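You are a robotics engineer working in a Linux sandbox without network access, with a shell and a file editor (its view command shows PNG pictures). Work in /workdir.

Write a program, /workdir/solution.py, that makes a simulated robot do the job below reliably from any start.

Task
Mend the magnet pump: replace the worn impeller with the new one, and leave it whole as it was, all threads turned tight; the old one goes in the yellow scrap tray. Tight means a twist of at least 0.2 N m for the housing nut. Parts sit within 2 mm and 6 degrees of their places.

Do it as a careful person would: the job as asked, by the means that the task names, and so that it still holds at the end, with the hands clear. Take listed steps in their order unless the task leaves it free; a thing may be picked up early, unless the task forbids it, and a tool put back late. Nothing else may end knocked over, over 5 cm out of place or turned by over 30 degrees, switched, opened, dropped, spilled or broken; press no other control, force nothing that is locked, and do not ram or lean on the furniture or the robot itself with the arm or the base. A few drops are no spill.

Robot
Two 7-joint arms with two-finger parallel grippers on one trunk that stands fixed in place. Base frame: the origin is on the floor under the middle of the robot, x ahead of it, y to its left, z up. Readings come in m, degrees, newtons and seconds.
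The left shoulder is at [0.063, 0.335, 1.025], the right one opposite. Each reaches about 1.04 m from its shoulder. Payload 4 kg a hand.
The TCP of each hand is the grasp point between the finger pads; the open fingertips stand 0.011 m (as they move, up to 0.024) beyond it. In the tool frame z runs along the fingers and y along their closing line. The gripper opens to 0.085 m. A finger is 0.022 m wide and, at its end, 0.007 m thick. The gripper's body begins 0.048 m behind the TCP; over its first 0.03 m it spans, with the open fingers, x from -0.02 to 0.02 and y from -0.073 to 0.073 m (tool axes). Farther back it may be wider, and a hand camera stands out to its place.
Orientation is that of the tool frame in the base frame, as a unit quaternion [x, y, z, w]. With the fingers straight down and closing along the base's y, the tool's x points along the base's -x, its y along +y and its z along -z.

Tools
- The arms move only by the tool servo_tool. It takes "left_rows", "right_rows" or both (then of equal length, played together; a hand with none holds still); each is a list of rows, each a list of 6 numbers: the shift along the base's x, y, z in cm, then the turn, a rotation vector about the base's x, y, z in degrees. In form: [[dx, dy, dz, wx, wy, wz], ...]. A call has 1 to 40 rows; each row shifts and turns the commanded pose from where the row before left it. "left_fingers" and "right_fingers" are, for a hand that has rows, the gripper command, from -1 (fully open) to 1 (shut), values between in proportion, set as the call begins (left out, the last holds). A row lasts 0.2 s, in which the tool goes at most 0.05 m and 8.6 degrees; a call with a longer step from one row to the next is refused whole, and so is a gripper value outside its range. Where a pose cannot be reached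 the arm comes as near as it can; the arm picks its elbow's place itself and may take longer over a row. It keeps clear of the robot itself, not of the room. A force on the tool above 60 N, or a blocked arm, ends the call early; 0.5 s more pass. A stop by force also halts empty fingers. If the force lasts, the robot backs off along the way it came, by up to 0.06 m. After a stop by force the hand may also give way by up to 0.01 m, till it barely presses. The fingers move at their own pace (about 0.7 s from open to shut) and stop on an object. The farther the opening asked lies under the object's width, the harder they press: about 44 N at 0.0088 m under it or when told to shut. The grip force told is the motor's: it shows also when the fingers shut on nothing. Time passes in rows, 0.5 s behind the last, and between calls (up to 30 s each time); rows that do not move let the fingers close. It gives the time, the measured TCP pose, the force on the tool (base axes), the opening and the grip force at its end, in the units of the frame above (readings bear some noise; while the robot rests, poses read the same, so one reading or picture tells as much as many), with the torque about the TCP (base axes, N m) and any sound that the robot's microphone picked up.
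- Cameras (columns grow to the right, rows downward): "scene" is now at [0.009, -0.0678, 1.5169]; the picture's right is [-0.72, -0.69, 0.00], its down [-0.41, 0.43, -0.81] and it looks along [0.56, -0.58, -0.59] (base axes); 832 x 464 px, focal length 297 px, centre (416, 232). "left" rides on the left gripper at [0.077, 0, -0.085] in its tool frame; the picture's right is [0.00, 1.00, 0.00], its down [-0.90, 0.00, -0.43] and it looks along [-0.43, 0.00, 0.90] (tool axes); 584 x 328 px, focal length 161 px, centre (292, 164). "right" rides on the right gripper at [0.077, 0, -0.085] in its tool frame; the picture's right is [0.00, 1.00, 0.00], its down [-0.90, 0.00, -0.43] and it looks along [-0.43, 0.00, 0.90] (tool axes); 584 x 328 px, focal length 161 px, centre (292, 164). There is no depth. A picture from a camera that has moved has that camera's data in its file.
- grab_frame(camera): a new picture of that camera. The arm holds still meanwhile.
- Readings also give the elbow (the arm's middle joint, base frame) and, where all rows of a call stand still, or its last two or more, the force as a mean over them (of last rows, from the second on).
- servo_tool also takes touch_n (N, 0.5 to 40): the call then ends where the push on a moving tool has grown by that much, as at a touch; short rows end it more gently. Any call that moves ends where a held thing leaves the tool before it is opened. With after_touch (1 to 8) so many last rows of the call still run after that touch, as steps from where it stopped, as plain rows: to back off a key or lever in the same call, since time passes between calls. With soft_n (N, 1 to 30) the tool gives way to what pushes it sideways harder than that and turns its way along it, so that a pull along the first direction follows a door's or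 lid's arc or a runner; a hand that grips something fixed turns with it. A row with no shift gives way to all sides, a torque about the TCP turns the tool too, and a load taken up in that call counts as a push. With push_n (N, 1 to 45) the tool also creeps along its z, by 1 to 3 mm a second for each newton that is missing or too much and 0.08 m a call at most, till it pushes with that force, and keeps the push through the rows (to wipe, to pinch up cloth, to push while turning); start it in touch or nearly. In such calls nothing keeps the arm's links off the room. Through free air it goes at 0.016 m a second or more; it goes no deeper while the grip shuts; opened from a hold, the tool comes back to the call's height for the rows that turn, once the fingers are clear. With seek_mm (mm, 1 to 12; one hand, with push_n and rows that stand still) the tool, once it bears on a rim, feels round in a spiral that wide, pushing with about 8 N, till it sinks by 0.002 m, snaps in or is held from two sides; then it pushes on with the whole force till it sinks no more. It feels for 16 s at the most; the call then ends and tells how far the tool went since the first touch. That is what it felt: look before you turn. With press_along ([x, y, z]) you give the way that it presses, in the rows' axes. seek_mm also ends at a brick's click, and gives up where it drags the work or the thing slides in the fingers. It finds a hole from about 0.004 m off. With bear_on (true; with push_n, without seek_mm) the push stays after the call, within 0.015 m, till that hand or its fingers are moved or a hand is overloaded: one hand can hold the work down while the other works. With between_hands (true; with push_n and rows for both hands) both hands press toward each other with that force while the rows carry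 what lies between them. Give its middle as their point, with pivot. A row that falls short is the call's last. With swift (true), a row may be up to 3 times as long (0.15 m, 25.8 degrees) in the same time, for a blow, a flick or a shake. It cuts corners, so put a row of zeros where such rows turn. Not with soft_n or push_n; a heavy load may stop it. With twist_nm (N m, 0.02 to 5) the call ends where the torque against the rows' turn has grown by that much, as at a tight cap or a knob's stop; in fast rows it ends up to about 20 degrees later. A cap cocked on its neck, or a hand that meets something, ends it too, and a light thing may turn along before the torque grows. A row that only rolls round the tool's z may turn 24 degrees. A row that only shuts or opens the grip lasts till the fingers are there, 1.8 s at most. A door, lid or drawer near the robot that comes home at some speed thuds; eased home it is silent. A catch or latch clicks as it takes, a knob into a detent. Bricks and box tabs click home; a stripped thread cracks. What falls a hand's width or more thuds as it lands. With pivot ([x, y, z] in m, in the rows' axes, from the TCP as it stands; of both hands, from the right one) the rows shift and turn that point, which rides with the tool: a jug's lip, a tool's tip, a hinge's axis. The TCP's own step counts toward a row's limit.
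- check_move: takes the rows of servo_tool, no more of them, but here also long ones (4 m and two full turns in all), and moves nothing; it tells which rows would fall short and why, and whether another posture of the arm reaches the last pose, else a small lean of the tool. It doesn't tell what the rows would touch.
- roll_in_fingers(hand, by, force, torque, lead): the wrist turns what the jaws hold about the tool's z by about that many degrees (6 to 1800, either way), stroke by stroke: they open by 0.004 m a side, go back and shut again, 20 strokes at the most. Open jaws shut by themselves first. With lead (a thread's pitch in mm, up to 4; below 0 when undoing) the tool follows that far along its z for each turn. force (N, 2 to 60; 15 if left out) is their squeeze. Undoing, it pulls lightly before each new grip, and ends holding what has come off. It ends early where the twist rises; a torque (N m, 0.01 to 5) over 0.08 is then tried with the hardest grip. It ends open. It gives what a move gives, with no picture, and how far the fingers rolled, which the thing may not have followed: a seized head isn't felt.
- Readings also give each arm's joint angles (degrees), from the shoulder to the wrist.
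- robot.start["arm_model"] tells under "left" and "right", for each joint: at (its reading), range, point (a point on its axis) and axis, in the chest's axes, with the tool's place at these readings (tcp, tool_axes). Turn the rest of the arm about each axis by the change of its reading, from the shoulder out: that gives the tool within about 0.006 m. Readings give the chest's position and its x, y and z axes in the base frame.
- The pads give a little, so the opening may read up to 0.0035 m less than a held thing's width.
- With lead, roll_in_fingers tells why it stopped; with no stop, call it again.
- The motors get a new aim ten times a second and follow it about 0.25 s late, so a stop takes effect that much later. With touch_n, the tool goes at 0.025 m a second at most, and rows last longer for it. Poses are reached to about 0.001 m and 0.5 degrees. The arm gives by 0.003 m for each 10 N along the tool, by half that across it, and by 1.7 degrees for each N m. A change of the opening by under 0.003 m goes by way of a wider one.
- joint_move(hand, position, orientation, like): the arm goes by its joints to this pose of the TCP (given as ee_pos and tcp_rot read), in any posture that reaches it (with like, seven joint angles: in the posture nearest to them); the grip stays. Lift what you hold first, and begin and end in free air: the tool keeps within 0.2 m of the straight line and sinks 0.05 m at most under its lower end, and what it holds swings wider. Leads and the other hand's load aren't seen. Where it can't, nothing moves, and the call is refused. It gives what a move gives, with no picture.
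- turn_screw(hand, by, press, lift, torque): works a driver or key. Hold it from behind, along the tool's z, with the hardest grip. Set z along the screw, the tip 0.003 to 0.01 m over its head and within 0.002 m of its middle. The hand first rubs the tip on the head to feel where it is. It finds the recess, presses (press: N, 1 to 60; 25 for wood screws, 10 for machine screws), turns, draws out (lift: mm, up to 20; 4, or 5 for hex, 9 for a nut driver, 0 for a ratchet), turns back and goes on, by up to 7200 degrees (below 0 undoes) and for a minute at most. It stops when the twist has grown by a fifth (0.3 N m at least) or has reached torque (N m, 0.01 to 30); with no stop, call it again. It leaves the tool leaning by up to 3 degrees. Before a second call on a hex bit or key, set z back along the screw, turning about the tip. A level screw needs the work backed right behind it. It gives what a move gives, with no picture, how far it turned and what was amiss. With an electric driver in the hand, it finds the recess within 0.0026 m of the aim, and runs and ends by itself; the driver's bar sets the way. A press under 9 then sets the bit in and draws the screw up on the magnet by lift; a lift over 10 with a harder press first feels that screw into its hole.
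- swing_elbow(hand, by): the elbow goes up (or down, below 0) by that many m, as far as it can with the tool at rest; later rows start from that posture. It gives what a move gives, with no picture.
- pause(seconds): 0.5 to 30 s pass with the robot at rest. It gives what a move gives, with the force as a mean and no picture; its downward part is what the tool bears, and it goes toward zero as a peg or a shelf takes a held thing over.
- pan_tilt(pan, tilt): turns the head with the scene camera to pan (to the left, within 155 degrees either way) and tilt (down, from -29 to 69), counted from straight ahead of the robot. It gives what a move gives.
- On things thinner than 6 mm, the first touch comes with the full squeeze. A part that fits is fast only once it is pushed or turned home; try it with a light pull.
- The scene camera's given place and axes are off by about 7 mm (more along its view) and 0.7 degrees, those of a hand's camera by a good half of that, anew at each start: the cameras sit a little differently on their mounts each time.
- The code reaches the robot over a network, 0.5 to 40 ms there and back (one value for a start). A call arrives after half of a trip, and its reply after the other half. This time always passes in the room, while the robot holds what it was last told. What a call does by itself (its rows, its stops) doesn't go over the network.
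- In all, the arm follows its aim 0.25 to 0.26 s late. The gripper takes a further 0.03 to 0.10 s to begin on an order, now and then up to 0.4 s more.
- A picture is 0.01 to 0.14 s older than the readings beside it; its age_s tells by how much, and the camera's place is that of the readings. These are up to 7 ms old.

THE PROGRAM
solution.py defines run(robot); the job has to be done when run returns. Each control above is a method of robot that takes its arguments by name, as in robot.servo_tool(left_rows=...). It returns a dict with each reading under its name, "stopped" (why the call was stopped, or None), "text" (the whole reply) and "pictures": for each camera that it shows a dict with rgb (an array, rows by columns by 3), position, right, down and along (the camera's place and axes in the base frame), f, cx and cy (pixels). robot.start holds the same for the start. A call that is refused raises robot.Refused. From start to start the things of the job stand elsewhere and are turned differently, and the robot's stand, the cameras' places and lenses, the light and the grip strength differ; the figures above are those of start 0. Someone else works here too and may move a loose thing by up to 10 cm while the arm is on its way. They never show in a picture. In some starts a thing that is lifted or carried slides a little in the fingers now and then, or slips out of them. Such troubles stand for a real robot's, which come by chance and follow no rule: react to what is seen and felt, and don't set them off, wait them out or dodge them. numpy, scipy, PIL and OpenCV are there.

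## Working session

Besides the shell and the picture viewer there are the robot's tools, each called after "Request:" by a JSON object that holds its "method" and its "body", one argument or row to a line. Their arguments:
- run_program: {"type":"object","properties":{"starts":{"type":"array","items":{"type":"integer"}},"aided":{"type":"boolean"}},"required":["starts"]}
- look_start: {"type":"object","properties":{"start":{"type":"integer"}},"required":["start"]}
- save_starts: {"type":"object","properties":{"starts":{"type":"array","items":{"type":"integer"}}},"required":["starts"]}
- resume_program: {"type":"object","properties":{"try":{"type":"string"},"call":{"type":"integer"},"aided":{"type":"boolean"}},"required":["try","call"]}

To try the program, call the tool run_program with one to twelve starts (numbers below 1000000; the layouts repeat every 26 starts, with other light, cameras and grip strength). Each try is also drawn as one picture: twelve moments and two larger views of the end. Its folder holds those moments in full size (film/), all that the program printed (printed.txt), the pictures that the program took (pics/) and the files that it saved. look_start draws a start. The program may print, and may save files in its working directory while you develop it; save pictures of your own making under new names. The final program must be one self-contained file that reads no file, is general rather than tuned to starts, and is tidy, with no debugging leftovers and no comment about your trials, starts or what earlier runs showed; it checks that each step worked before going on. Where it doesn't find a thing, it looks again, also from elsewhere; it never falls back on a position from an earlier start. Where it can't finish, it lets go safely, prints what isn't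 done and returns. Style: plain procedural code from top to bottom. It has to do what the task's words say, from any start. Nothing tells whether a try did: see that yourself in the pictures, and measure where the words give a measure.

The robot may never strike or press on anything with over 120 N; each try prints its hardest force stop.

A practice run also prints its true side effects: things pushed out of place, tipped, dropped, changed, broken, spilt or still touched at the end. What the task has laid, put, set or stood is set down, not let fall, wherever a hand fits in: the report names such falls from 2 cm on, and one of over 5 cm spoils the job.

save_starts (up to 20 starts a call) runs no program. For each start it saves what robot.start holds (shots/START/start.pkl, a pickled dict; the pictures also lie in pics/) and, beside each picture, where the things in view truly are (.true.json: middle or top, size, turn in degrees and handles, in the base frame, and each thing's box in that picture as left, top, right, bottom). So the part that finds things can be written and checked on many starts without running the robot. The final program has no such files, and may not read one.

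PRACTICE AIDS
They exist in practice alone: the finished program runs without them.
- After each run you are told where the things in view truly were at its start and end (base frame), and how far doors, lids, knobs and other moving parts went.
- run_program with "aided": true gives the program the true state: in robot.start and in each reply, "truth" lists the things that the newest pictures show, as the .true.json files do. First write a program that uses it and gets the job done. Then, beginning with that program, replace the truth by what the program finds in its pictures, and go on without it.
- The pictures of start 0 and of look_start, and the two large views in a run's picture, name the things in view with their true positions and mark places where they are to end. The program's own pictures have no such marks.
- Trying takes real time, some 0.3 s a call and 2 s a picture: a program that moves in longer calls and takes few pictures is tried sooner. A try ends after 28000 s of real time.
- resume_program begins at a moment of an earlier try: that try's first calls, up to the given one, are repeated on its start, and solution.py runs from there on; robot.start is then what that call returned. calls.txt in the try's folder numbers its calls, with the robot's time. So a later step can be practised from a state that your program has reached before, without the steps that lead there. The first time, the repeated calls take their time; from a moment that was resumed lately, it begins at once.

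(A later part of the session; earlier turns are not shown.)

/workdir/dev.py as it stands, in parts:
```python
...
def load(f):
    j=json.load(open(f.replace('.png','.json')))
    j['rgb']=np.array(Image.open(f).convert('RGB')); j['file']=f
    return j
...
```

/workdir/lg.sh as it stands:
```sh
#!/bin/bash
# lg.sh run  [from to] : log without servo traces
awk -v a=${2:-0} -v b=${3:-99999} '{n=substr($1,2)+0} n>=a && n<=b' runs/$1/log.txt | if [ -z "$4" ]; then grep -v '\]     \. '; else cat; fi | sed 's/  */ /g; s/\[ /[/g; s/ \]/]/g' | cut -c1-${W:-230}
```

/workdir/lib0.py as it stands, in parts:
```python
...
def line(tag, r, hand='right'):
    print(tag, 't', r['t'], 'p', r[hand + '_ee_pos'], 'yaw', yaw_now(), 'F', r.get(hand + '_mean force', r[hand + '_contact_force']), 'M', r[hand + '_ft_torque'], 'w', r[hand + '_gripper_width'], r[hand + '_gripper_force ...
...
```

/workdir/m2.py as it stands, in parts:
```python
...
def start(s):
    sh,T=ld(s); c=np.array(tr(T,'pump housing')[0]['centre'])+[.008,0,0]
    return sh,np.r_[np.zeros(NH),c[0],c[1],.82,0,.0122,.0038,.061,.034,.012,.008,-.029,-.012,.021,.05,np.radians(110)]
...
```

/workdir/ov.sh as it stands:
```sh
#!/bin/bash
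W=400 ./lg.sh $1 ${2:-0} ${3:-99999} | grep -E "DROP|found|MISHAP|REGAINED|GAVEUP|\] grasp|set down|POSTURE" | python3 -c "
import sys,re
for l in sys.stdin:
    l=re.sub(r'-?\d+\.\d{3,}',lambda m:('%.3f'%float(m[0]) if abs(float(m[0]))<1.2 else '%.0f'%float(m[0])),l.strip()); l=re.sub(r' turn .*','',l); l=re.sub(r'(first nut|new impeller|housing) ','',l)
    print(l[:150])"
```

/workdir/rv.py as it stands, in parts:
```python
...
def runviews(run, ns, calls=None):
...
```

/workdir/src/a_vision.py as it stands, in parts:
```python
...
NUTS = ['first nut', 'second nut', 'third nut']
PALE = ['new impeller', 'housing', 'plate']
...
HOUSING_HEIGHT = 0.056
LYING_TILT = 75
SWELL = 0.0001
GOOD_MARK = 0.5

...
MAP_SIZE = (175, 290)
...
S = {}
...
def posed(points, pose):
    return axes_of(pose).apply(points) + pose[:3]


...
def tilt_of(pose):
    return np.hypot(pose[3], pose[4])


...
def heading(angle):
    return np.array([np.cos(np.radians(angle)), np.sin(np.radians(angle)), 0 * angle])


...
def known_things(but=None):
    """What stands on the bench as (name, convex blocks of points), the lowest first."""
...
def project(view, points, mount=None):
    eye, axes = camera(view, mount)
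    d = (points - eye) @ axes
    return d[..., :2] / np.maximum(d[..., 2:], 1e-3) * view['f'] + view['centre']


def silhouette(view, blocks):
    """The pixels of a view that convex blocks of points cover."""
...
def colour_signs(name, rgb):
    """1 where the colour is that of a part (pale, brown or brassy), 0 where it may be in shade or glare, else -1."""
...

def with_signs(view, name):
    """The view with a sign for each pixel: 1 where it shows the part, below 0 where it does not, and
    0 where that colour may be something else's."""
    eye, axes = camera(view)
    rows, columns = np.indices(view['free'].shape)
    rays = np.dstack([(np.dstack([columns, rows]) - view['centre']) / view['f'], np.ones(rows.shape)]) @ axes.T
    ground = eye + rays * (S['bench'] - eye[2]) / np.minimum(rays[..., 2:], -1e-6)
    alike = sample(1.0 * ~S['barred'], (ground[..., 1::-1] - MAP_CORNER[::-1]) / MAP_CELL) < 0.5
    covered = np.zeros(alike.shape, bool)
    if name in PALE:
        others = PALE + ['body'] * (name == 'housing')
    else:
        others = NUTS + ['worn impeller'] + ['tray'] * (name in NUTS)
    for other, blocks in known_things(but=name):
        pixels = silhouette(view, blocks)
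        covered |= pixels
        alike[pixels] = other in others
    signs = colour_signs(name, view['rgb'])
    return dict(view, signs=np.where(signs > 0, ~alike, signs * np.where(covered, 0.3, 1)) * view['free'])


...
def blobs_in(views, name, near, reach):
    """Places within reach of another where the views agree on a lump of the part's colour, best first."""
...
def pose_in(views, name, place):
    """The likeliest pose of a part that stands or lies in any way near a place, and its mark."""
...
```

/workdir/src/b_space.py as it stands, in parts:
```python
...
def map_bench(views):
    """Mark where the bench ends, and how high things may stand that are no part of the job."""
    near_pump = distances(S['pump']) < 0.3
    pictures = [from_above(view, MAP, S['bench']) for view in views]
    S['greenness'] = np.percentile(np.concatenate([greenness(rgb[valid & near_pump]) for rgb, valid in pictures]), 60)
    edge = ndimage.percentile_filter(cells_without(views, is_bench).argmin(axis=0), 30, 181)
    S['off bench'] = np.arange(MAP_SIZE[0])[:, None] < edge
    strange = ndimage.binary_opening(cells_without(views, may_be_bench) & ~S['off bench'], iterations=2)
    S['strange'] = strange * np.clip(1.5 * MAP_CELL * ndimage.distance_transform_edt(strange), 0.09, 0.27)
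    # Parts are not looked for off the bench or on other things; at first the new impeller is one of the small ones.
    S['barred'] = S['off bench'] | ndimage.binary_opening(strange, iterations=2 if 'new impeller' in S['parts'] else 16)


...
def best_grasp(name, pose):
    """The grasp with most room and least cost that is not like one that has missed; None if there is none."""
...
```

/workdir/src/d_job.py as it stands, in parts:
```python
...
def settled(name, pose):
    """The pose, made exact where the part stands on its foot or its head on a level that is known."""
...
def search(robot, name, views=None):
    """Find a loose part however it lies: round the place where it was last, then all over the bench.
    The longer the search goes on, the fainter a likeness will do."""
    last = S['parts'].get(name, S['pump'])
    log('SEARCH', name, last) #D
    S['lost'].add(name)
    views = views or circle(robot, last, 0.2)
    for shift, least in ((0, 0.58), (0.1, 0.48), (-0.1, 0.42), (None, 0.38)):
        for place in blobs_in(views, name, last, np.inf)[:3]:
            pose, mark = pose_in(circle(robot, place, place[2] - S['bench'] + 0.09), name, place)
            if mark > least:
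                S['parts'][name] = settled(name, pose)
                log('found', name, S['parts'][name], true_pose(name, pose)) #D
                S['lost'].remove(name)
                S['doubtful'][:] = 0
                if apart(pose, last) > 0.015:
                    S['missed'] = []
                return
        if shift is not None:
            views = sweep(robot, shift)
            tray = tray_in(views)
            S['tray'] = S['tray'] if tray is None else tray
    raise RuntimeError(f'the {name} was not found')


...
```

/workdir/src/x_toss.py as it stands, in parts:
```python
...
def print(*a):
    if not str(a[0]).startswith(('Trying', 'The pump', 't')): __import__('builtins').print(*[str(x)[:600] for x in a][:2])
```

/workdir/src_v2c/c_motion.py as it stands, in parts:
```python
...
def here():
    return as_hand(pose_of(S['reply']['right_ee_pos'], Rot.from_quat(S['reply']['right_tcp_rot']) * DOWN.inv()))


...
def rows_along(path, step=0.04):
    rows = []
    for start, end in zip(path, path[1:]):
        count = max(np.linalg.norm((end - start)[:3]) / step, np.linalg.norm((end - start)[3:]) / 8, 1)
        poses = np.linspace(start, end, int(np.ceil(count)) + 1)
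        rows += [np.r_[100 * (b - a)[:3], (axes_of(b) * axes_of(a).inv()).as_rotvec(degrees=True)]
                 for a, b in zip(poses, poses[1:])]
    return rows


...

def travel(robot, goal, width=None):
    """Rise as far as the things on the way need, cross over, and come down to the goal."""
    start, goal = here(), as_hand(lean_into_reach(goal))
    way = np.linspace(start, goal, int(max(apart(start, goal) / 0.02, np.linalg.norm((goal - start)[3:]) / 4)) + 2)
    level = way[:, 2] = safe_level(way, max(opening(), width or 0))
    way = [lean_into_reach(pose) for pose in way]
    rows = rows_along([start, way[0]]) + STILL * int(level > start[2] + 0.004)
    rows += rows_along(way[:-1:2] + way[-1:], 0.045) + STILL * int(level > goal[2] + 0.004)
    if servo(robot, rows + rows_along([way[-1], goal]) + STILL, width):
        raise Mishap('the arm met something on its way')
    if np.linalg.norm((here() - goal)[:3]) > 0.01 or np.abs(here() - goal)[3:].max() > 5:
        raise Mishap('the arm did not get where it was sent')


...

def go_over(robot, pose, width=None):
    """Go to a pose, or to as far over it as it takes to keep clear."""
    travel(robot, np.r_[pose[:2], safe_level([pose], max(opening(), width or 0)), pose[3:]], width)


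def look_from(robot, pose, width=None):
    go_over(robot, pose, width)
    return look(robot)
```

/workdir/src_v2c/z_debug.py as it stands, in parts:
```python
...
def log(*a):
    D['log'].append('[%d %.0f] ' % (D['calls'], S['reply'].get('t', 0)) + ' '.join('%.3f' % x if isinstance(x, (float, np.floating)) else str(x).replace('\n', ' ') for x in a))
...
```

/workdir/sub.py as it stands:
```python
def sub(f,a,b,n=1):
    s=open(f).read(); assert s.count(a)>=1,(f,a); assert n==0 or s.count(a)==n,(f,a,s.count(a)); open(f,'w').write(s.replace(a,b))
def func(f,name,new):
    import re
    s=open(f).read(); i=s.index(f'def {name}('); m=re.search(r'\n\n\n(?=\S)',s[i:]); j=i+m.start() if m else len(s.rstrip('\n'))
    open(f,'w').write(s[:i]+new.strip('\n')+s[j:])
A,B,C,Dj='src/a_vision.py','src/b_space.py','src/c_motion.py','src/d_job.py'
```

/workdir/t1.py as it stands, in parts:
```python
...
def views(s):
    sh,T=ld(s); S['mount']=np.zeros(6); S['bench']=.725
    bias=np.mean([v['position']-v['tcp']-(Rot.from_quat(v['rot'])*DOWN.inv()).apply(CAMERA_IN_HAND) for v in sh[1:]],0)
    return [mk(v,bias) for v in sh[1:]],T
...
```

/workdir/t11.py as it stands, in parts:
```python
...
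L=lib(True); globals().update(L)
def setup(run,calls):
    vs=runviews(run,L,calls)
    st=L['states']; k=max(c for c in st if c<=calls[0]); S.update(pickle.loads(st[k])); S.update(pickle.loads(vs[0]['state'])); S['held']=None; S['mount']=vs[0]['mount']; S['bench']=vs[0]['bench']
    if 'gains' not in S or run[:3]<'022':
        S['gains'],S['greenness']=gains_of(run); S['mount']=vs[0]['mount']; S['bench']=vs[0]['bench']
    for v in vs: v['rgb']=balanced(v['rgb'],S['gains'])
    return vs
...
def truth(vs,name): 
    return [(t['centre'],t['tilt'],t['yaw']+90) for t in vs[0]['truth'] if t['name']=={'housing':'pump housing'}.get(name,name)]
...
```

```bash
cd /workdir; W=260 ./lg.sh 029_start4 0 9999 1 | grep -n -B25 GAVEUP | tail -40 | cut -c1-250
```

```text
341-[264 484] refit first nut [0.7118 -0.5163 0.7333 -70.0746 14.0695 -23.8519] 0.588 0.975 -0.005
342-[264 484] refit first nut [0.7168 -0.4964 0.7534 156.0168 -74.9757 -152.151] 0.570 0.931 -0.000
343-[264 484] refit first nut [0.7118 -0.5082 0.7551 -134.6673 44.11 -0.1443] 0.590 0.909 -0.002
344-[264 484] refit first nut [0.7192 -0.4994 0.7532 -20.8126 -170.5567 16.0801] 0.571 0.907 0.000
345-[264 484] refit first nut [0.7104 -0.515 0.7318 -57.7229 19.7913 0.2491] 0.551 0.946 -0.004
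346-[264 484] refit first nut [0.7112 -0.5167 0.737 -85.8003 22.7915 -7.6009] 0.714 1.000 -0.003
347-[264 484] refit first nut [0.7112 -0.5166 0.737 -86.1531 22.9324 -6.0084] 0.704 1.000 -0.003
348-[264 484] refit first nut [0.7111 -0.5167 0.7369 -86.2315 22.8957 -27.5987] 0.699 1.000 -0.003
349-[264 484] refit first nut [0.7111 -0.5167 0.7368 -85.1748 22.697 -32.3013] 0.736 1.000 -0.003
350-[264 484] pose first nut [0.7111 -0.5167 0.7368 -85.1748 22.697 -32.3013] 0.736 239
351-[264 484] found first nut [0.7111 -0.5167 0.7368 -85.1748 22.697 -32.3013] ERR [-0.2 0.3 0.3] tilt 88/90 turn -32.3/255.0
352-[264 484] best grasp -0.022
353-[264 484] grasp first nut [0.719 -0.4871 0.7531 -27.1979 7.2476 -104.9212] 88.489 [0.0193 -0. -0.0288 0. -60. 72.6199]
354-[265 489] . 9 [9.4 16.8 -33.3 -28.4 2.6 -19.8] {'fingers': 0.01} @ [724.6 -465.3 792.7 -27.1 7.3 255.2] F [0.0, -0.2, -0.1] M 0.010 w 0.042 
355-[266 489] refit first nut [0.7112 -0.5172 0.7377 -87.5837 22.8947 -31.891] 0.838 1.000 -0.003
356-[266 489] again first nut [-0.0523 -0.4503] 0.000 0.838
357-[267 490] . 3 [-1.4 -6.3 -8.8 -0.1 -0.1 -0.1] {'touch_n': 4} @ [722.3 -472.2 783.7 -27.1 7.3 255.2] F [0.8, -0.1, -0.3] M -0.010 w 0.042 
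358-[268 492] . 7 [-3.4 -15.4 -30.6 -0.1 -0.1 -0.1] {'touch_n': 4} @ [717.9 -487.5 753.8 -27.2 7. 255.1] F [0.0, 0.5, -0.4] M -0.010 w 0.042 
359-[269 492] refit first nut [0.711 -0.5157 0.7383 -87.4623 23.8201 -32.7568] 0.794 1.000 -0.003
360-[269 492] again first nut [0.0989 1.4339] -0.000 0.794
361-[270 493] . 1 [0.7 -0. -0.5 0. 0.2 -0.1] @ [719. -487.3 753.1 -27. 7.5 254.8] F [-0.7, 0.1, 0.0] M -0.030 w 0.042 
362-[271 495] . 4 [0. 0. 0. 0. 0. 0.] {'fingers': 1.0} @ [719.1 -487.3 752.6 -27.4 7.6 254.7] F [0.0, -0.16, -0.02] M -0.010 w 0.024 
363-[272 495] held first nut [19.649 0. -28.5848 0.4676 -59.6975 72.707] ERR [-0.4 -0.1 0.3] tilt 88/90 turn -32.3/255.0
364-[273 496] . 5 [0. 0. 20. 0. 0. 0.] {'touch_n': 15} @ [719.4 -487.1 772.6 -27.4 7.6 254.7] F [-0.1, -0.2, -0.7] M 0.000 w 0.024 
365-[274 496] held first nut [19.649 0. -28.5848 0.4676 -59.6975 72.707] ERR [-0.1 -0.9 0.3] tilt 88/90 turn -32.3/255.0
366:[274 496] GAVEUP first nut Refused('row 4 steps farther than a row can; nothing moved')
```

```bash
cd /workdir && for s in 18 21; do echo == $s; ./ov.sh 029_start$s | tail -42; done
```

```text
== 18
[449 767] found [0.762 -0.413 0.754 180. 0. 137]
[449 767] grasp [0.762 -0.413 0.769 -0. 0. 180.] 7 [0. 0. -0.015 0. -180. 137]
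[465 794] set down [-0.289 -0.033 0.150 0.193 -0.172 0.024] [0.629 -0.529 0.749 8 118 -47]
[472 808] MISHAP the arm did not get where it was sent
[476 811] POSTURE [5.3, 77.0, 115.5, 57.7, 87.8, -118.1, -175.6]
[490 850] found [0.613 -0.529 0.731 3 72 3] ERR [-0.4 -0. -0.1] tilt 72/74
[490 850] grasp [0.638 -0.530 0.754 0.552 12 177] 16 [0.020 0. -0.028 -0. -60. -175]
[506 875] set down [-0.526 0.496 -0.004 -0.031 0.111 -0.084] [0.635 -0.529 0.725 0.049 0.105 2]
[508 877] grasp [0.635 -0.529 0.767 0. 0. 161] 0.000 [0. 0. -0.043 0. 0. -159]
[519 889] REGAINED 202
[520 891] DROP [0.638 -0.435 0.785 -3 -6 -5]
[549 940] found [0.569 0.280 0.745 -95 12 -15] ERR [-122.1 406.8 -61.4] tilt 96/0
[549 940] grasp [0.558 0.296 0.758 -5 -40 533] -58 [-0.001 0.015 -0.018 94 6 -144]
[550 946] MISHAP the arm did not get where it was sent
[554 949] grasp [0.561 0.289 0.758 25 -31 578] -13 [0.008 0.012 -0.010 101 -68 171]
[564 965] MISHAP the was not gripped well
[592 1016] found [0.613 0.311 0.755 -143 -31 -9] ERR [-82.1 431.9 -61.9] tilt 147/0
[592 1016] grasp [0.598 0.319 0.756 8 -39 192] -38 [-0.009 0.010 -0.009 93 90 -100]
[595 1026] MISHAP the could not be reached
[623 1076] found [0.595 0.305 0.746 -3 93.75 2] ERR [-83.2 418.2 -59.5] tilt 94/0
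[623 1076] grasp [0.607 0.305 0.759 1 -41 -178] -48 [0.017 0. -0.002 0. -135. -179]
[626 1086] MISHAP the could not be reached
[631 1090] MISHAP the arm did not get where it was sent
[636 1094] MISHAP the arm did not get where it was sent
[641 1098] MISHAP the arm did not get where it was sent
[646 1102] MISHAP the arm did not get where it was sent
[651 1106] MISHAP the arm did not get where it was sent
[656 1110] MISHAP the arm did not get where it was sent
[656 1110] GAVEUP RuntimeError(Mishap('the arm did not get where it was sent'))
[656 1110] grasp [0.587 -0.235 0.778 0. 0. -125] 45 [0. 0. -0.053 0. 0. 143]
[670 1128] DROP [0.722 -0.135 0.884 9 -11 0.258]
[687 1156] found [0.781 0.053 0.744 55 51 19] ERR [-0.5 0.5 1.3] tilt 75/75
[687 1156] grasp [0.803 0.027 0.760 -8 -28 133] -72 [0.037 0. -0.001 -0. -100. -129]
[702 1182] MISHAP the slipped out of the fingers
[717 1205] found [0.699 -0.049 0.740 29 66 0.131] ERR [-1.1 0.5 -1.6] tilt 72/76
[717 1205] grasp [0.719 -0.059 0.763 0. 0. 261] 59 [-0.007 -0.022 -0.023 -69 19 99]
[733 1232] set down [0.515 -0.955 -1.174 0.277 -0.234 -0.066] [0.606 0.051 0.741 49 53 -18]
[747 1256] found [0.596 0.047 0.741 33 64 -2] ERR [-1.4 0.2 -0.6] tilt 72/75
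[747 1256] grasp [0.630 0.029 0.760 5 10 153] -60 [0.033 -0. -0.027 -0. -60. -154]
[766 1287] set down [0.069 0.925 2 0.207 -0.436 0.197] [0.632 0.031 0.727 0.070 -0.521 58]
[768 1289] grasp [0.632 0.031 0.778 0. 0. -148] 0.000 [0. 0. -0.053 -0. -0. -154]
[778 1300] REGAINED 171
== 21
[275 553] MISHAP the could not be reached
[291 580] found [0.805 -0.184 0.742 -15 -64 4] ERR [1. 0.3 0.1] tilt 66/64
[291 580] grasp [0.762 -0.176 0.766 -0.410 -49 -38] 130 [0.013 0. -0.048 0. -20. 47]
[293 605] MISHAP the is not where it was
[297 608] POSTURE [43.3, 42.5, 37.3, 102.9, 42.6, -8.5, 73.2]
[311 640] found [0.805 -0.184 0.742 -15 -63 0.153] ERR [0.5 0.4 0.7] tilt 64/64
[311 640] grasp [0.778 -0.178 0.769 -7 -7 136] -56 [-0.019 -0.013 -0.030 -30 47 -139]
[314 665] MISHAP the could not be reached
[330 691] found [0.805 -0.184 0.742 -16 -63 4] ERR [0.8 0.3 0.4] tilt 65/64
[330 691] grasp [0.770 -0.179 0.765 23 -14 -28] 140 [0.033 0. -0.027 -0. -60. 48]
[332 717] MISHAP the is not where it was
[348 742] found [0.805 -0.185 0.742 -16 -64 3.37] ERR [0.9 0.1 -0.4] tilt 66/64
[348 742] grasp [0.763 -0.174 0.766 -10 -43 166] -26 [-0.014 0. -0.047 0. 22. -163]
[351 767] MISHAP the could not be reached
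[367 794] found [0.805 -0.184 0.742 -16 -63 3] ERR [0.8 0.2 0.3] tilt 65/64
[367 794] grasp [0.762 -0.177 0.769 5 -51 130] -62 [-0.013 0.003 -0.050 -0. 22. -118]
[370 817] MISHAP the could not be reached
[370 817] GAVEUP RuntimeError(Mishap('the could not be reached'))
[453 1009] set down [-0.1 0.4 -0.225 -0.214 -0.083 0.197] [0.688 -0.010 0.724 -0.214 -0.083 -138]
[455 1011] grasp [0.688 -0.010 0.767 0. 0. -138] 15 [0. 0. -0.043 0. 0. 0.171]
[468 1026] DROP [0.678 -0.277 0.779 0.909 -35 -179]
[473 1031] POSTURE [10.3, 35.5, 5.4, 111.2, -7.3, -1.4, 1.6]
[517 1116] found [0.619 0.300 0.742 0.739 -84 5] ERR [-88. 413. -61.5] tilt 84/0
[517 1116] grasp [0.580 0.300 0.753 0.598 -68 -179] -50 [-0.005 -0. -0.041 -0. 16. -176]
[521 1128] MISHAP the could not be reached
[525 1132] POSTURE [70.9, 78.4, -3.6, 49.2, 85.2, 64.3, -121.8]
[539 1166] found [0.622 0.292 0.737 -2 -84 6] ERR [-85.9 405.9 -66.7] tilt 84/0
[539 1166] grasp [0.581 0.293 0.747 -2 -70 179] -52 [-0.004 0. -0.041 0. 14. -172]
[542 1178] MISHAP the could not be reached
[576 1243] found [0.613 0.281 0.740 -91 -6 -13] ERR [-81.1 409. -65.1] tilt 92/0
[576 1243] grasp [0.613 0.286 0.755 40 2 -86] 45 [0.013 0. -0.008 -0. -132 74]
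[579 1256] MISHAP the could not be reached
[613 1319] found [0.612 0.311 0.747 113 -2 -0.338] ERR [-80.9 410.5 -64.1] tilt 113/0
[613 1319] grasp [0.600 0.297 0.755 -0.707 -40 179] -50 [-0.004 -0.015 -0.014 -104 28 123]
[616 1331] MISHAP the could not be reached
[621 1336] MISHAP the arm did not get where it was sent
[626 1340] MISHAP the arm did not get where it was sent
[631 1344] MISHAP the arm did not get where it was sent
[636 1348] MISHAP the arm did not get where it was sent
[641 1352] MISHAP the arm did not get where it was sent
[646 1356] MISHAP the arm did not get where it was sent
[646 1356] GAVEUP RuntimeError(Mishap('the arm did not get where it was sent'))
```

```bash
cd /workdir && W=330 ./lg.sh 029_start18 520 549 | grep -v refit; W=330 ./lg.sh 029_start21 468 517 | grep -v refit; cat > t24.py <<'E'
from t11 import *
L['log']=lambda *a:None
ims=[]
for run,call in (('029_start18',520),('029_start21',468)):
    V,st=pickle.load(open(f'runs/{run}/views.pkl','rb')); S.clear(); S.update(pickle.loads(st[max(c for c in st if c<=call)]))
    im=np.zeros(MAP_SIZE+(3,),np.uint8); im[S['barred']]=(0,0,120); im[S['strange']>0]+=np.uint8((0,150,0)); im[S['off bench']]=(120,0,0)
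    ims.append(cv2.resize(im[::-1,::-1],None,fx=2,fy=2,interpolation=0))
    calls=[v['call'] for v in V if v['call']>call][:3]
    vs=runviews(run,L,calls)
    ims.append(np.hstack([cv2.resize(v['u8'][:,:,::-1],None,fx=1,fy=1) for v in vs]))
W=max(i.shape[1] for i in ims); cv2.imwrite('/tmp/m.png',np.vstack([np.pad(i,((0,4),(0,W-i.shape[1]),(0,0))) for i in ims]))
E
python3 t24.py
```

```text
[520 891] DROP first nut [0.6376 -0.4352 0.7847 -3.1205 -6.4591 -5.0726]
[521 892] MARK regain first nut
[525 896] SEARCH first nut [0.6376 -0.4352 0.7847 -3.1205 -6.4591 -5.0726]
[531 908] blobs first nut []
[543 925] tray 0.688 [0.644 -0.382 0.7287 0. 0. 66.]
[543 925] blobs first nut [(0.568, 0.282, 0.012, 0.12, 0.14)]
[549 940] blobs first nut [(0.568, 0.282, 0.008, 0.1, 0.4)]
[549 940] pose first nut [0.5692 0.2795 0.7451 -95.2353 11.5026 -14.729] 0.574 230
[549 940] found first nut [0.5692 0.2795 0.7451 -95.2353 11.5026 -14.729] ERR [-122.1 406.8 -61.4] tilt 96/0 turn -14.7/0.0
[549 940] best grasp -0.367
[549 940] grasp first nut [0.5585 0.2956 0.7582 -4.7964 -39.7114 533.1131] -58.339 [-0.0011 0.0147 -0.0181 94.3275 6.2952 -143.8727]
[468 1026] DROP first nut [0.6781 -0.2768 0.7795 0.9087 -35.094 -178.8515]
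[469 1027] MARK regain first nut
[473 1031] POSTURE [10.3, 35.5, 5.4, 111.2, -7.3, -1.4, 1.6]
[475 1036] SEARCH first nut [0.6781 -0.2768 0.7795 0.9087 -35.094 -178.8515]
[481 1049] blobs first nut []
[493 1066] tray 0.671 [0.652 -0.322 0.7286 0. 0. 174.]
[493 1066] blobs first nut [(0.572, 0.278, 0.024, 0.12, 0.19)]
[499 1082] blobs first nut []
[499 1082] pose first nut
[511 1100] tray 0.706 [0.652 -0.322 0.7286 0. 0. 174.]
[511 1100] blobs first nut [(0.616, 0.302, 0.004, 0.12, 0.11)]
[517 1116] blobs first nut [(0.616, 0.302, 0.008, 0.11, 0.33)]
[517 1116] pose first nut [0.6194 0.3002 0.7419 0.7388 -83.8696 4.6895] 0.566 226
[517 1116] found first nut [0.6194 0.3002 0.7419 0.7388 -83.8696 4.6895] ERR [-88. 413. -61.5] tilt 84/0 turn 4.7/0.0
[517 1116] best grasp -0.221
[517 1116] grasp first nut [0.5795 0.2998 0.7528 0.5979 -67.8702 -179.4953] -49.978 [-0.005 -0. -0.0411 -0. 16. -175.8153]
```

View /tmp/m.png

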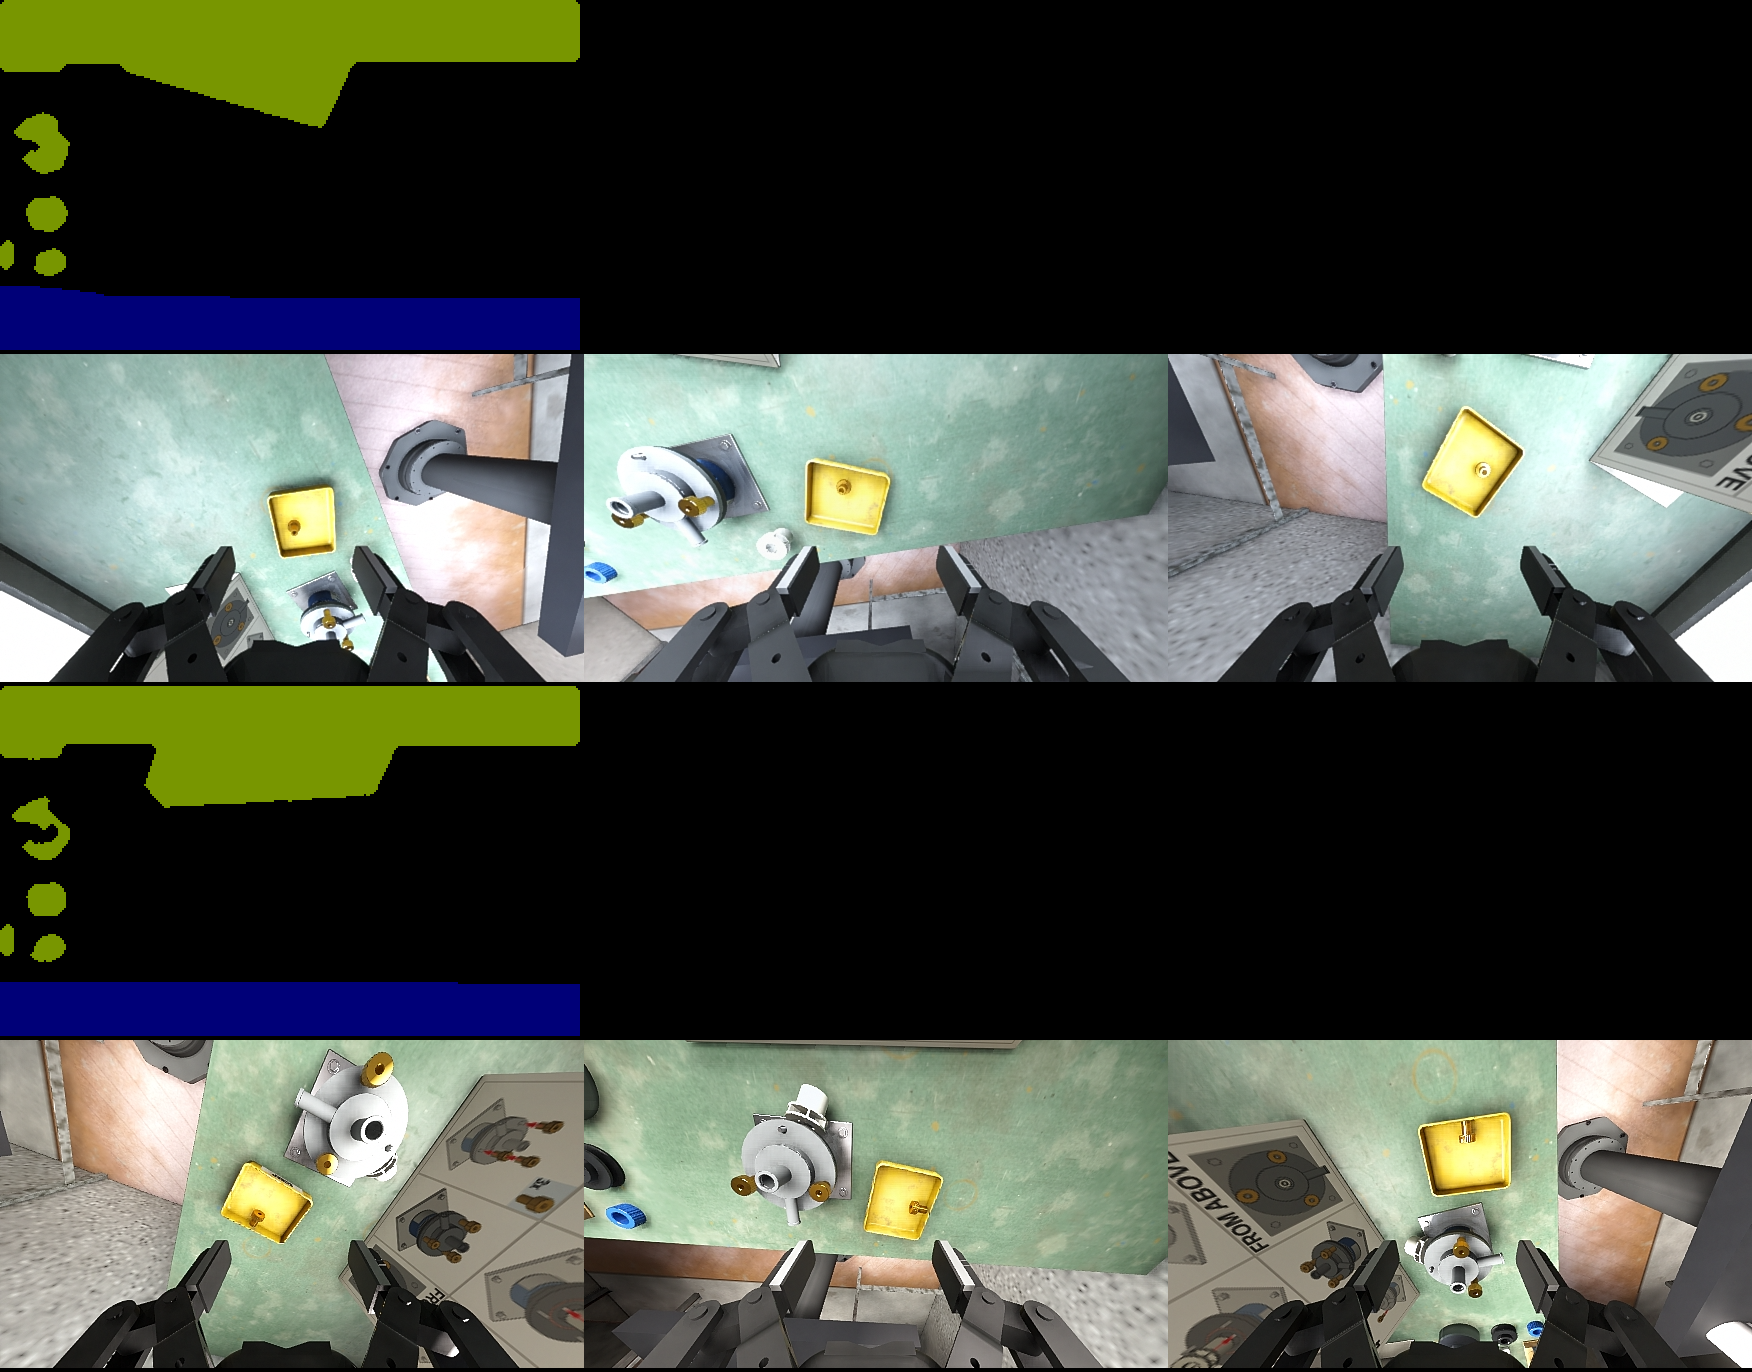

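```bash
cd /workdir && cat > t25.py <<'E'
from t11 import *
L['log']=lambda *a:None
rows=[]
for run,call in (('029_start18',520),('029_start21',468)):
    V,st=pickle.load(open(f'runs/{run}/views.pkl','rb'))
    calls=[v['call'] for v in V if v['call']>call][:3]
    vs=setup(run,calls); a=[];b=[];c=[]
    for v in vs:
        x,y=project(v,S['tray'][:3]).astype(int); crop=lambda im:cv2.resize(np.pad(im,((70,70),(70,70))+((0,0),)*(im.ndim-2))[y:y+140,x:x+140],None,fx=2,fy=2,interpolation=0)
        r,g,bl=np.moveaxis(v['rgb'],-1,0)
        a.append(crop(v['rgb'][:,:,::-1].astype(np.uint8)))
        h=(g-bl)/np.maximum(r-bl,1); b.append(crop(cv2.applyColorMap(np.clip((h-.5)*510,0,255).astype(np.uint8),cv2.COLORMAP_JET)))
        c.append(crop(cv2.applyColorMap(np.clip(g,0,255).astype(np.uint8),cv2.COLORMAP_JET)))
    rows+= [np.hstack(a+b)]
cv2.imwrite('/tmp/m.png',np.vstack(rows))
E
python3 t25.py
```

```text
(no output)
```

View /tmp/m.png

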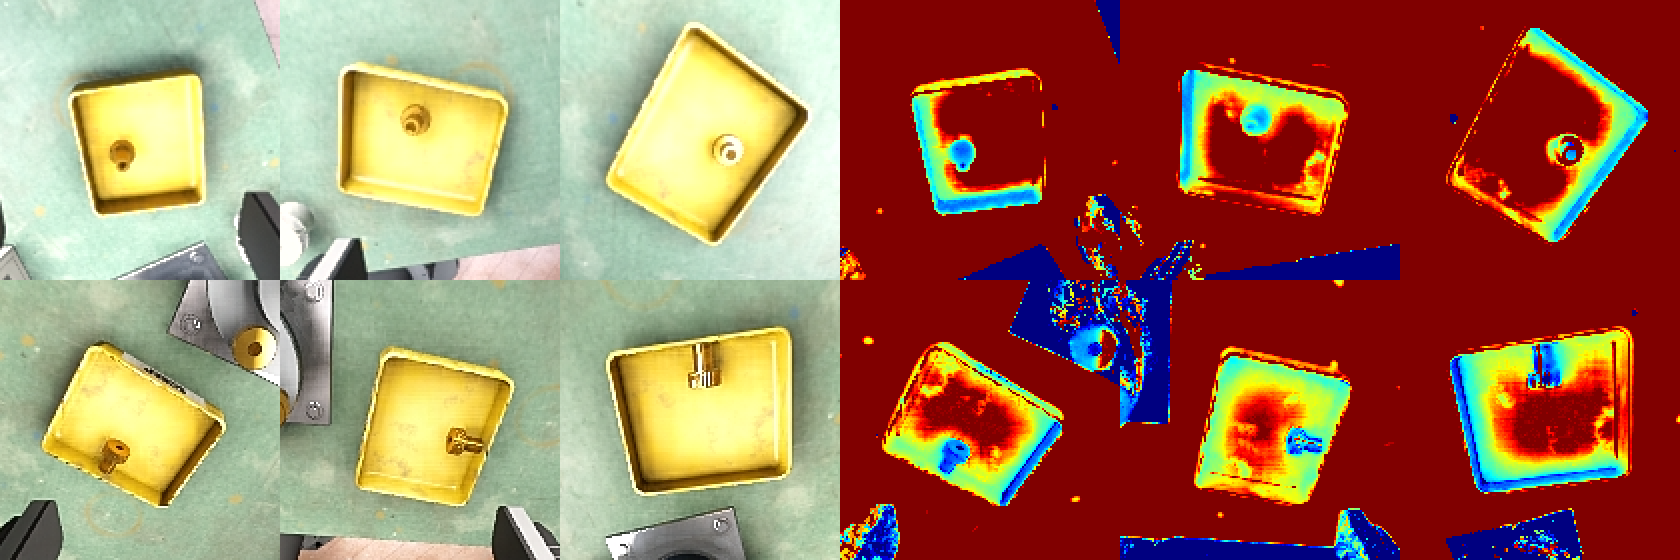

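```bash
cd /workdir && grep -l "DROP" runs/0[12]*/log.txt | wc -l; cat > t26.py <<'E'
# find all views in toss runs in which a nut truly lies in the tray
import pickle,glob,numpy as np
out=[]
for f in sorted(glob.glob('runs/0[12]*/views.pkl')):
    try: V,st=pickle.load(open(f,'rb'))
    except Exception as e: continue
    last=None
    for v in V:
        T=v.get('truth') or []
        tr=[t for t in T if t['name']=='scrap tray' and 'centre' in t]
        if not tr: continue
        for t in T:
            if t['name']=='housing nut' and np.hypot(*(np.array(t['centre'])-tr[0]['centre'])[:2])<0.06 and t['centre'][2]<0.76 and not v['held']:
                key=tuple(np.round(t['centre'],2))
                if key!=last: print(f.split('/')[1],v['call'],t['centre'],t['tilt']); last=key
E
python3 t26.py
```

```text
39
029_start18 527 [0.665, -0.383, 0.743] 180
029_start21 477 [0.644, -0.359, 0.741] 90
```

```bash
cd /workdir && cat > t25.py <<'E'
from t11 import *
L['log']=lambda *a:None
def spots(view,place):
    half=int(0.024*view['f']/np.linalg.norm(view['eye']-place[:3]))
    green=view['rgb'][...,1]
    lines=[cv2.line(np.zeros((2*half+1,)*2,np.uint8),*(tuple(np.round(half+side*half*heading(angle)[:2]).astype(int)) for side in (-1,1)),1) for angle in range(0,180,15)]
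    return green/np.maximum(np.min([cv2.morphologyEx(green,cv2.MORPH_CLOSE,line) for line in lines],axis=0),1)
rows=[]
for run,call in (('029_start18',520),('029_start21',468)):
    V,st=pickle.load(open(f'runs/{run}/views.pkl','rb'))
    calls=[v['call'] for v in V if v['call']>call][:3]
    vs=setup(run,calls); a=[];b=[];c=[]
    for v in vs:
        x,y=project(v,S['tray'][:3]).astype(int); crop=lambda im:cv2.resize(np.pad(im,((70,70),(70,70))+((0,0),)*(im.ndim-2))[y:y+140,x:x+140],None,fx=2,fy=2,interpolation=0)
        t=time.time(); h=spots(v,S['tray']); print(time.time()-t)
        a.append(crop(cv2.applyColorMap(np.clip((1-h)*510,0,255).astype(np.uint8),cv2.COLORMAP_JET)))
        e=np.sqrt(np.abs(cv2.cornerMinEigenVal(np.log(v['rgb'][...,1]+8),7)))
        b.append(crop(cv2.applyColorMap(np.clip(e*1000,0,255).astype(np.uint8),cv2.COLORMAP_JET)))
    rows+= [np.hstack(a+b)]
cv2.imwrite('/tmp/m.png',np.vstack(rows))
E
python3 t25.py
```

```text
0.017412185668945312
0.010559797286987305
0.013201236724853516
0.009120702743530273
0.00897979736328125
0.009413480758666992
```

View /tmp/m.png

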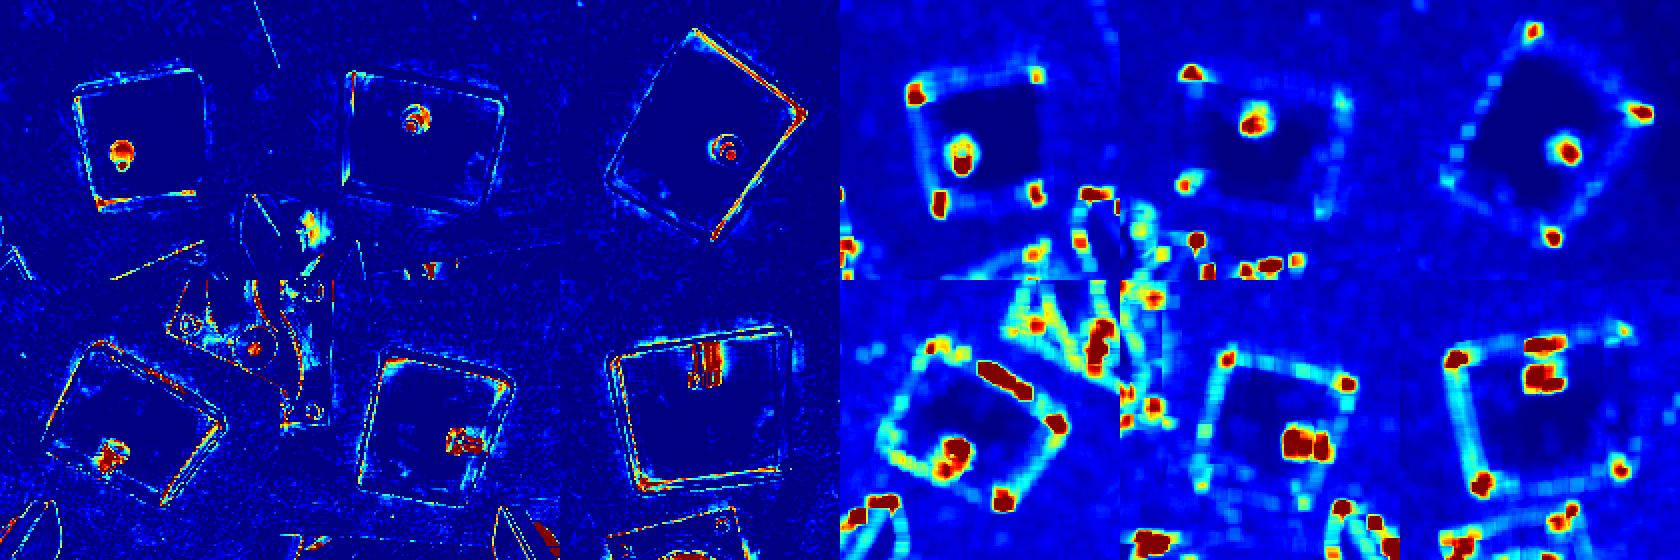

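```bash
cd /workdir && python3 - <<'E'
from sub import *
sub(A,"""def with_signs(view, name):""","""def dark_spots(view, place):
    \"\"\"The pixels near a place that belong to something dark and no longer than a nut in any direction.\"\"\"
    half, green = int(0.024 * view['f'] / np.linalg.norm(view['eye'] - place[:3])), view['rgb'][..., 1]
    x, y = np.indices((2 * half + 1,) * 2) - half
    lines = [np.uint8(np.abs(c * x + s * y) <= 0.5) for c, s, _ in map(heading, range(0, 180, 15))]
    ground = np.min([cv2.morphologyEx(green, cv2.MORPH_CLOSE, line) for line in lines], axis=0)
    return ndimage.binary_closing(green < 0.85 * ground, iterations=2)


def with_signs(view, name):""")
sub(A,"""    covered = np.zeros(alike.shape, bool)
    if name in PALE:
        others = PALE + ['body'] * (name == 'housing')
    else:
        others = NUTS + ['worn impeller'] + ['tray'] * (name in NUTS)
    for other, blocks in known_things(but=name):
        pixels = silhouette(view, blocks)
        covered |= pixels
        alike[pixels] = other in others
    signs = colour_signs(name, view['rgb'])
""","""    covered, signs = np.zeros(alike.shape, bool), colour_signs(name, view['rgb'])
    others = PALE + ['body'] * (name == 'housing') if name in PALE else NUTS + ['worn impeller']
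    for other, blocks in known_things(but=name):
        pixels = silhouette(view, blocks)
        covered |= pixels
        alike[pixels] = other in others
        # Brass has the hue of the tray's walls, but those are long stripes.
        if other == 'tray' and name in NUTS:
            signs[pixels & (signs > 0) & ~dark_spots(view, S['tray'])] = -1
""")
sub(B,"""    S['barred'] = S['off bench'] | ndimage.binary_opening(strange, iterations=2 if 'new impeller' in S['parts'] else 16)
""","""    if 'new impeller' in S['parts']:
        S['barred'] = S['off bench'] | ndimage.binary_dilation(strange, iterations=4, border_value=1)
    else:
        S['barred'] = S['off bench'] | ndimage.binary_opening(strange, iterations=16)
""")
sub(Dj,"blobs_in(views, name, last, np.inf)[:3]","blobs_in(views, name, last, FARTHEST_ROLL)[:3]")
sub(A,"LYING_TILT = 75\n","LYING_TILT = 75\nFARTHEST_ROLL = 0.45\n")
sub(C,"""        count = max(np.linalg.norm((end - start)[:3]) / step, np.linalg.norm((end - start)[3:]) / 8, 1)
""","""        turn = tilt_of(end - start) + abs(end[5] - start[5])
        count = max(np.linalg.norm((end - start)[:3]) / step, turn / 8.4, 1)
""")
sub(C,"def travel(robot, goal, width=None):","def travel(robot, goal, width=None, roughly=False):")
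sub(C,"""    if np.linalg.norm((here() - goal)[:3]) > 0.01 or np.abs(here() - goal)[3:].max() > 5:
""","""    if not roughly and (np.linalg.norm((here() - goal)[:3]) > 0.01 or np.abs(here() - goal)[3:].max() > 5):
""")
sub(C,"""def go_over(robot, pose, width=None):""","""def go_over(robot, pose, width=None, roughly=False):""")
sub(C,"pose[3:]], width)","pose[3:]], width, roughly)")
sub(C,"    go_over(robot, pose, width)\n","    go_over(robot, pose, width, roughly=True)\n")
E
cat > t27.py <<'E'
from t11 import *
L['log']=lambda *a:print(*a) if 'blobs' in a[0] or 'pose' in a[0] else None
for run,call in (('029_start18',520),('029_start21',468)):
    V,st=pickle.load(open(f'runs/{run}/views.pkl','rb'))
    calls=[v['call'] for v in V if v['call']>call][:3]
    vs=setup(run,calls); print(truth(vs,'housing nut')); t=time.time()
    Bs=blobs_in(vs,'first nut',S['parts']['first nut'],.45); print(time.time()-t)
    p,m=pose_in(vs,'first nut',Bs[0]); print(posed(np.array([0,0,.0145]),p),tilt_of(p),m,time.time()-t)
    g=best_grasp('first nut',settled('first nut',p)); print(g)
E
python3 t27.py; ./ov.sh 029_start23 | tail -12; ./ov.sh 029_start19 | tail -8; ./ov.sh 029_start20 | tail;  ./ov.sh 029_start12 | head -8;  ./ov.sh 029_start10 | grep -B2 GAVEUP;  ./ov.sh 029_start6 | grep -B6 GAVEUP
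```

```text
[([0.665, -0.383, 0.743], 180, 36.0), ([0.693, -0.113, 0.805], 0, 0.0), ([0.693, -0.207, 0.805], 0, 0.0)]
  blobs first nut [(0.664, -0.386, 0.012, 0.8, 0.92), (0.708, -0.35, 0.02, 0.56, 0.82), (0.68, -0.398, 0.06, 0.24, 0.49), (0.668, -0.454, 0.02, 0.18, 0.47)]
0.42032861709594727
  blobs first nut [(0.664, -0.386, 0.012, 0.8, 0.94), (0.704, -0.358, 0.032, 0.45, 0.73), (0.68, -0.398, 0.06, 0.24, 0.51)]
  pose first nut [   0.6653   -0.384     0.7566 -179.4661   -3.1951   -2.1015] 0.8072916666666666 192
[ 0.6653 -0.3838  0.7421] 179.49457805639324 0.8072916666666666 4.181127309799194
[  0.6667  -0.3846   0.7722   2.5      4.3301 150.    ]
[([0.644, -0.359, 0.741], 90, 82.0), ([0.693, -0.113, 0.805], 0, 0.0), ([0.693, -0.207, 0.805], 0, 0.0)]
  blobs first nut [(0.712, -0.286, 0.028, 0.71, 0.96), (0.64, -0.362, 0.012, 0.94, 0.95), (0.704, -0.37, 0.032, 0.61, 0.88), (0.616, -0.266, 0.016, 0.37, 0.65)]
0.3696579933166504
  blobs first nut [(0.712, -0.286, 0.028, 0.71, 0.97), (0.672, -0.274, 0.012, 0.29, 0.57)]
  pose first nut [  0.6918  -0.2811   0.7519  18.5416  75.3983 -38.9197] 0.6108786610878661 239
[ 0.7056 -0.2845  0.755 ] 77.64461914483701 0.6108786610878661 4.1024134159088135
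[  0.7031  -0.2839   0.7709 -10.1145 -41.13   166.1843]
[646 1194] MISHAP the lies where the hand cannot take it
[662 1222] found [0.718 -0.4 0.777 -96 -93 161.97] ERR [2.4 -2.3 5.] tilt 134/134
[662 1222] MISHAP the lies where the hand cannot take it
[678 1249] found [0.718 -0.399 0.777 -95 -92 162] ERR [1.7 -1.6 5.1] tilt 132/134
[678 1249] MISHAP the lies where the hand cannot take it
[694 1277] found [0.718 -0.400 0.777 -94 -94 166] ERR [1.8 -2.1 5.] tilt 133/134
[694 1277] MISHAP the lies where the hand cannot take it
[710 1305] found [0.718 -0.4 0.777 -97 -92 161] ERR [2.4 -2.1 5.] tilt 133/134
[710 1305] MISHAP the lies where the hand cannot take it
[726 1333] found [0.718 -0.4 0.777 -96 -92 159] ERR [1.7 -2.3 5.1] tilt 133/134
[726 1333] MISHAP the lies where the hand cannot take it
[726 1333] GAVEUP RuntimeError(Mishap('the lies where the hand cannot take it'))
[487 954] MISHAP the lies where the hand cannot take it
[503 983] found [0.878 -0.177 0.777 108 87 -175] ERR [-2.6 3. 3.1] tilt 138/135
[503 983] MISHAP the lies where the hand cannot take it
[519 1012] found [0.879 -0.178 0.776 108 86 -177] ERR [-2.7 2.5 2.4] tilt 138/135
[519 1012] MISHAP the lies where the hand cannot take it
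[535 1040] found [0.878 -0.177 0.776 107 88 -174] ERR [-2.9 3.1 2.5] tilt 139/135
[535 1040] MISHAP the lies where the hand cannot take it
[535 1040] GAVEUP RuntimeError(Mishap('the lies where the hand cannot take it'))
[33 63] found [0.776 -0.130 0.725 0. 0. -2] ERR [0.3 -0.2 -0.1] tilt 1/0
[104 240] set down [-0.377 0.961 -1.072 0.067 -0.219 -0.227] [0.688 -0.109 0.724 0.067 -0.219 -146]
[179 401] set down second nut [0. -0.7 0.084 0.226 0.038 -0.192] [0.616 -0.135 0.725 0.226 0.038 -161]
[253 562] set down third nut [-0.1 0.3 -0.016 -0.338 0.131 0.015] [0.628 -0.386 0.725 -0.338 0.131 174]
[255 565] grasp [0.710 -0.260 0.838 0. 0. 180] -6 [0. 0. -0.053 0. 0. -180.]
[266 577] DROP [0.671 -0.260 0.837 -5 -9 -31]
[379 837] GAVEUP RuntimeError('the was not found')
[33 63] found [0.614 -0.528 0.725 0. 0. -3] ERR [0.6 -0.4 -0.1] tilt 1/0
[33 63] grasp [0.614 -0.528 0.778 0. 0. 160] 0.000 [0. 0. -0.053 0. 0. -163]
[45 83] DROP [0.704 -0.339 0.864 -9 -25 -2]
[92 174] found [0.696 0.242 0.750 80 -0.114 -29] ERR [121.4 10.7 730.6] tilt 80/75
[92 174] grasp [0.694 0.200 0.764 31 -12 -84] 57 [-0.029 0. -0.034 0. 50. 46]
[104 197] MISHAP the was not gripped well
[180 360] found [0.696 0.243 0.750 79 -0.117 -48] ERR [122. 11.2 730.9] tilt 79/75
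[180 360] grasp [0.686 0.220 0.766 -0.060 -40. 180] -41 [0.003 -0.022 -0.019 -81 -10 99]
[336 555] MISHAP something is in the way of the new impeller
[340 562] MISHAP the slipped out of the fingers
[433 738] GAVEUP RuntimeError('the was not found')
[451 798] found [0.7 -0.023 0.732 -54 -50 -1] ERR [0.5 -0. 0.1] tilt 74/74
[451 798] grasp [0.682 -0.004 0.754 -10 -9 -47] 106 [0.020 0. -0.028 0. -60. 45]
[470 825] set down [0.280 0.445 -0.362 0.399 -0.267 0.031] [0.680 -0.005 0.725 0.316 -0.285 -122]
[472 827] grasp [0.680 -0.005 0.768 0. 0. -137] 15 [0. 0. -0.043 0. 0. 15]
[486 842] REGAINED 126
[487 845] DROP [0.689 -0.218 0.845 9 -12 -126]
[558 980] GAVEUP RuntimeError('the was not found')
```

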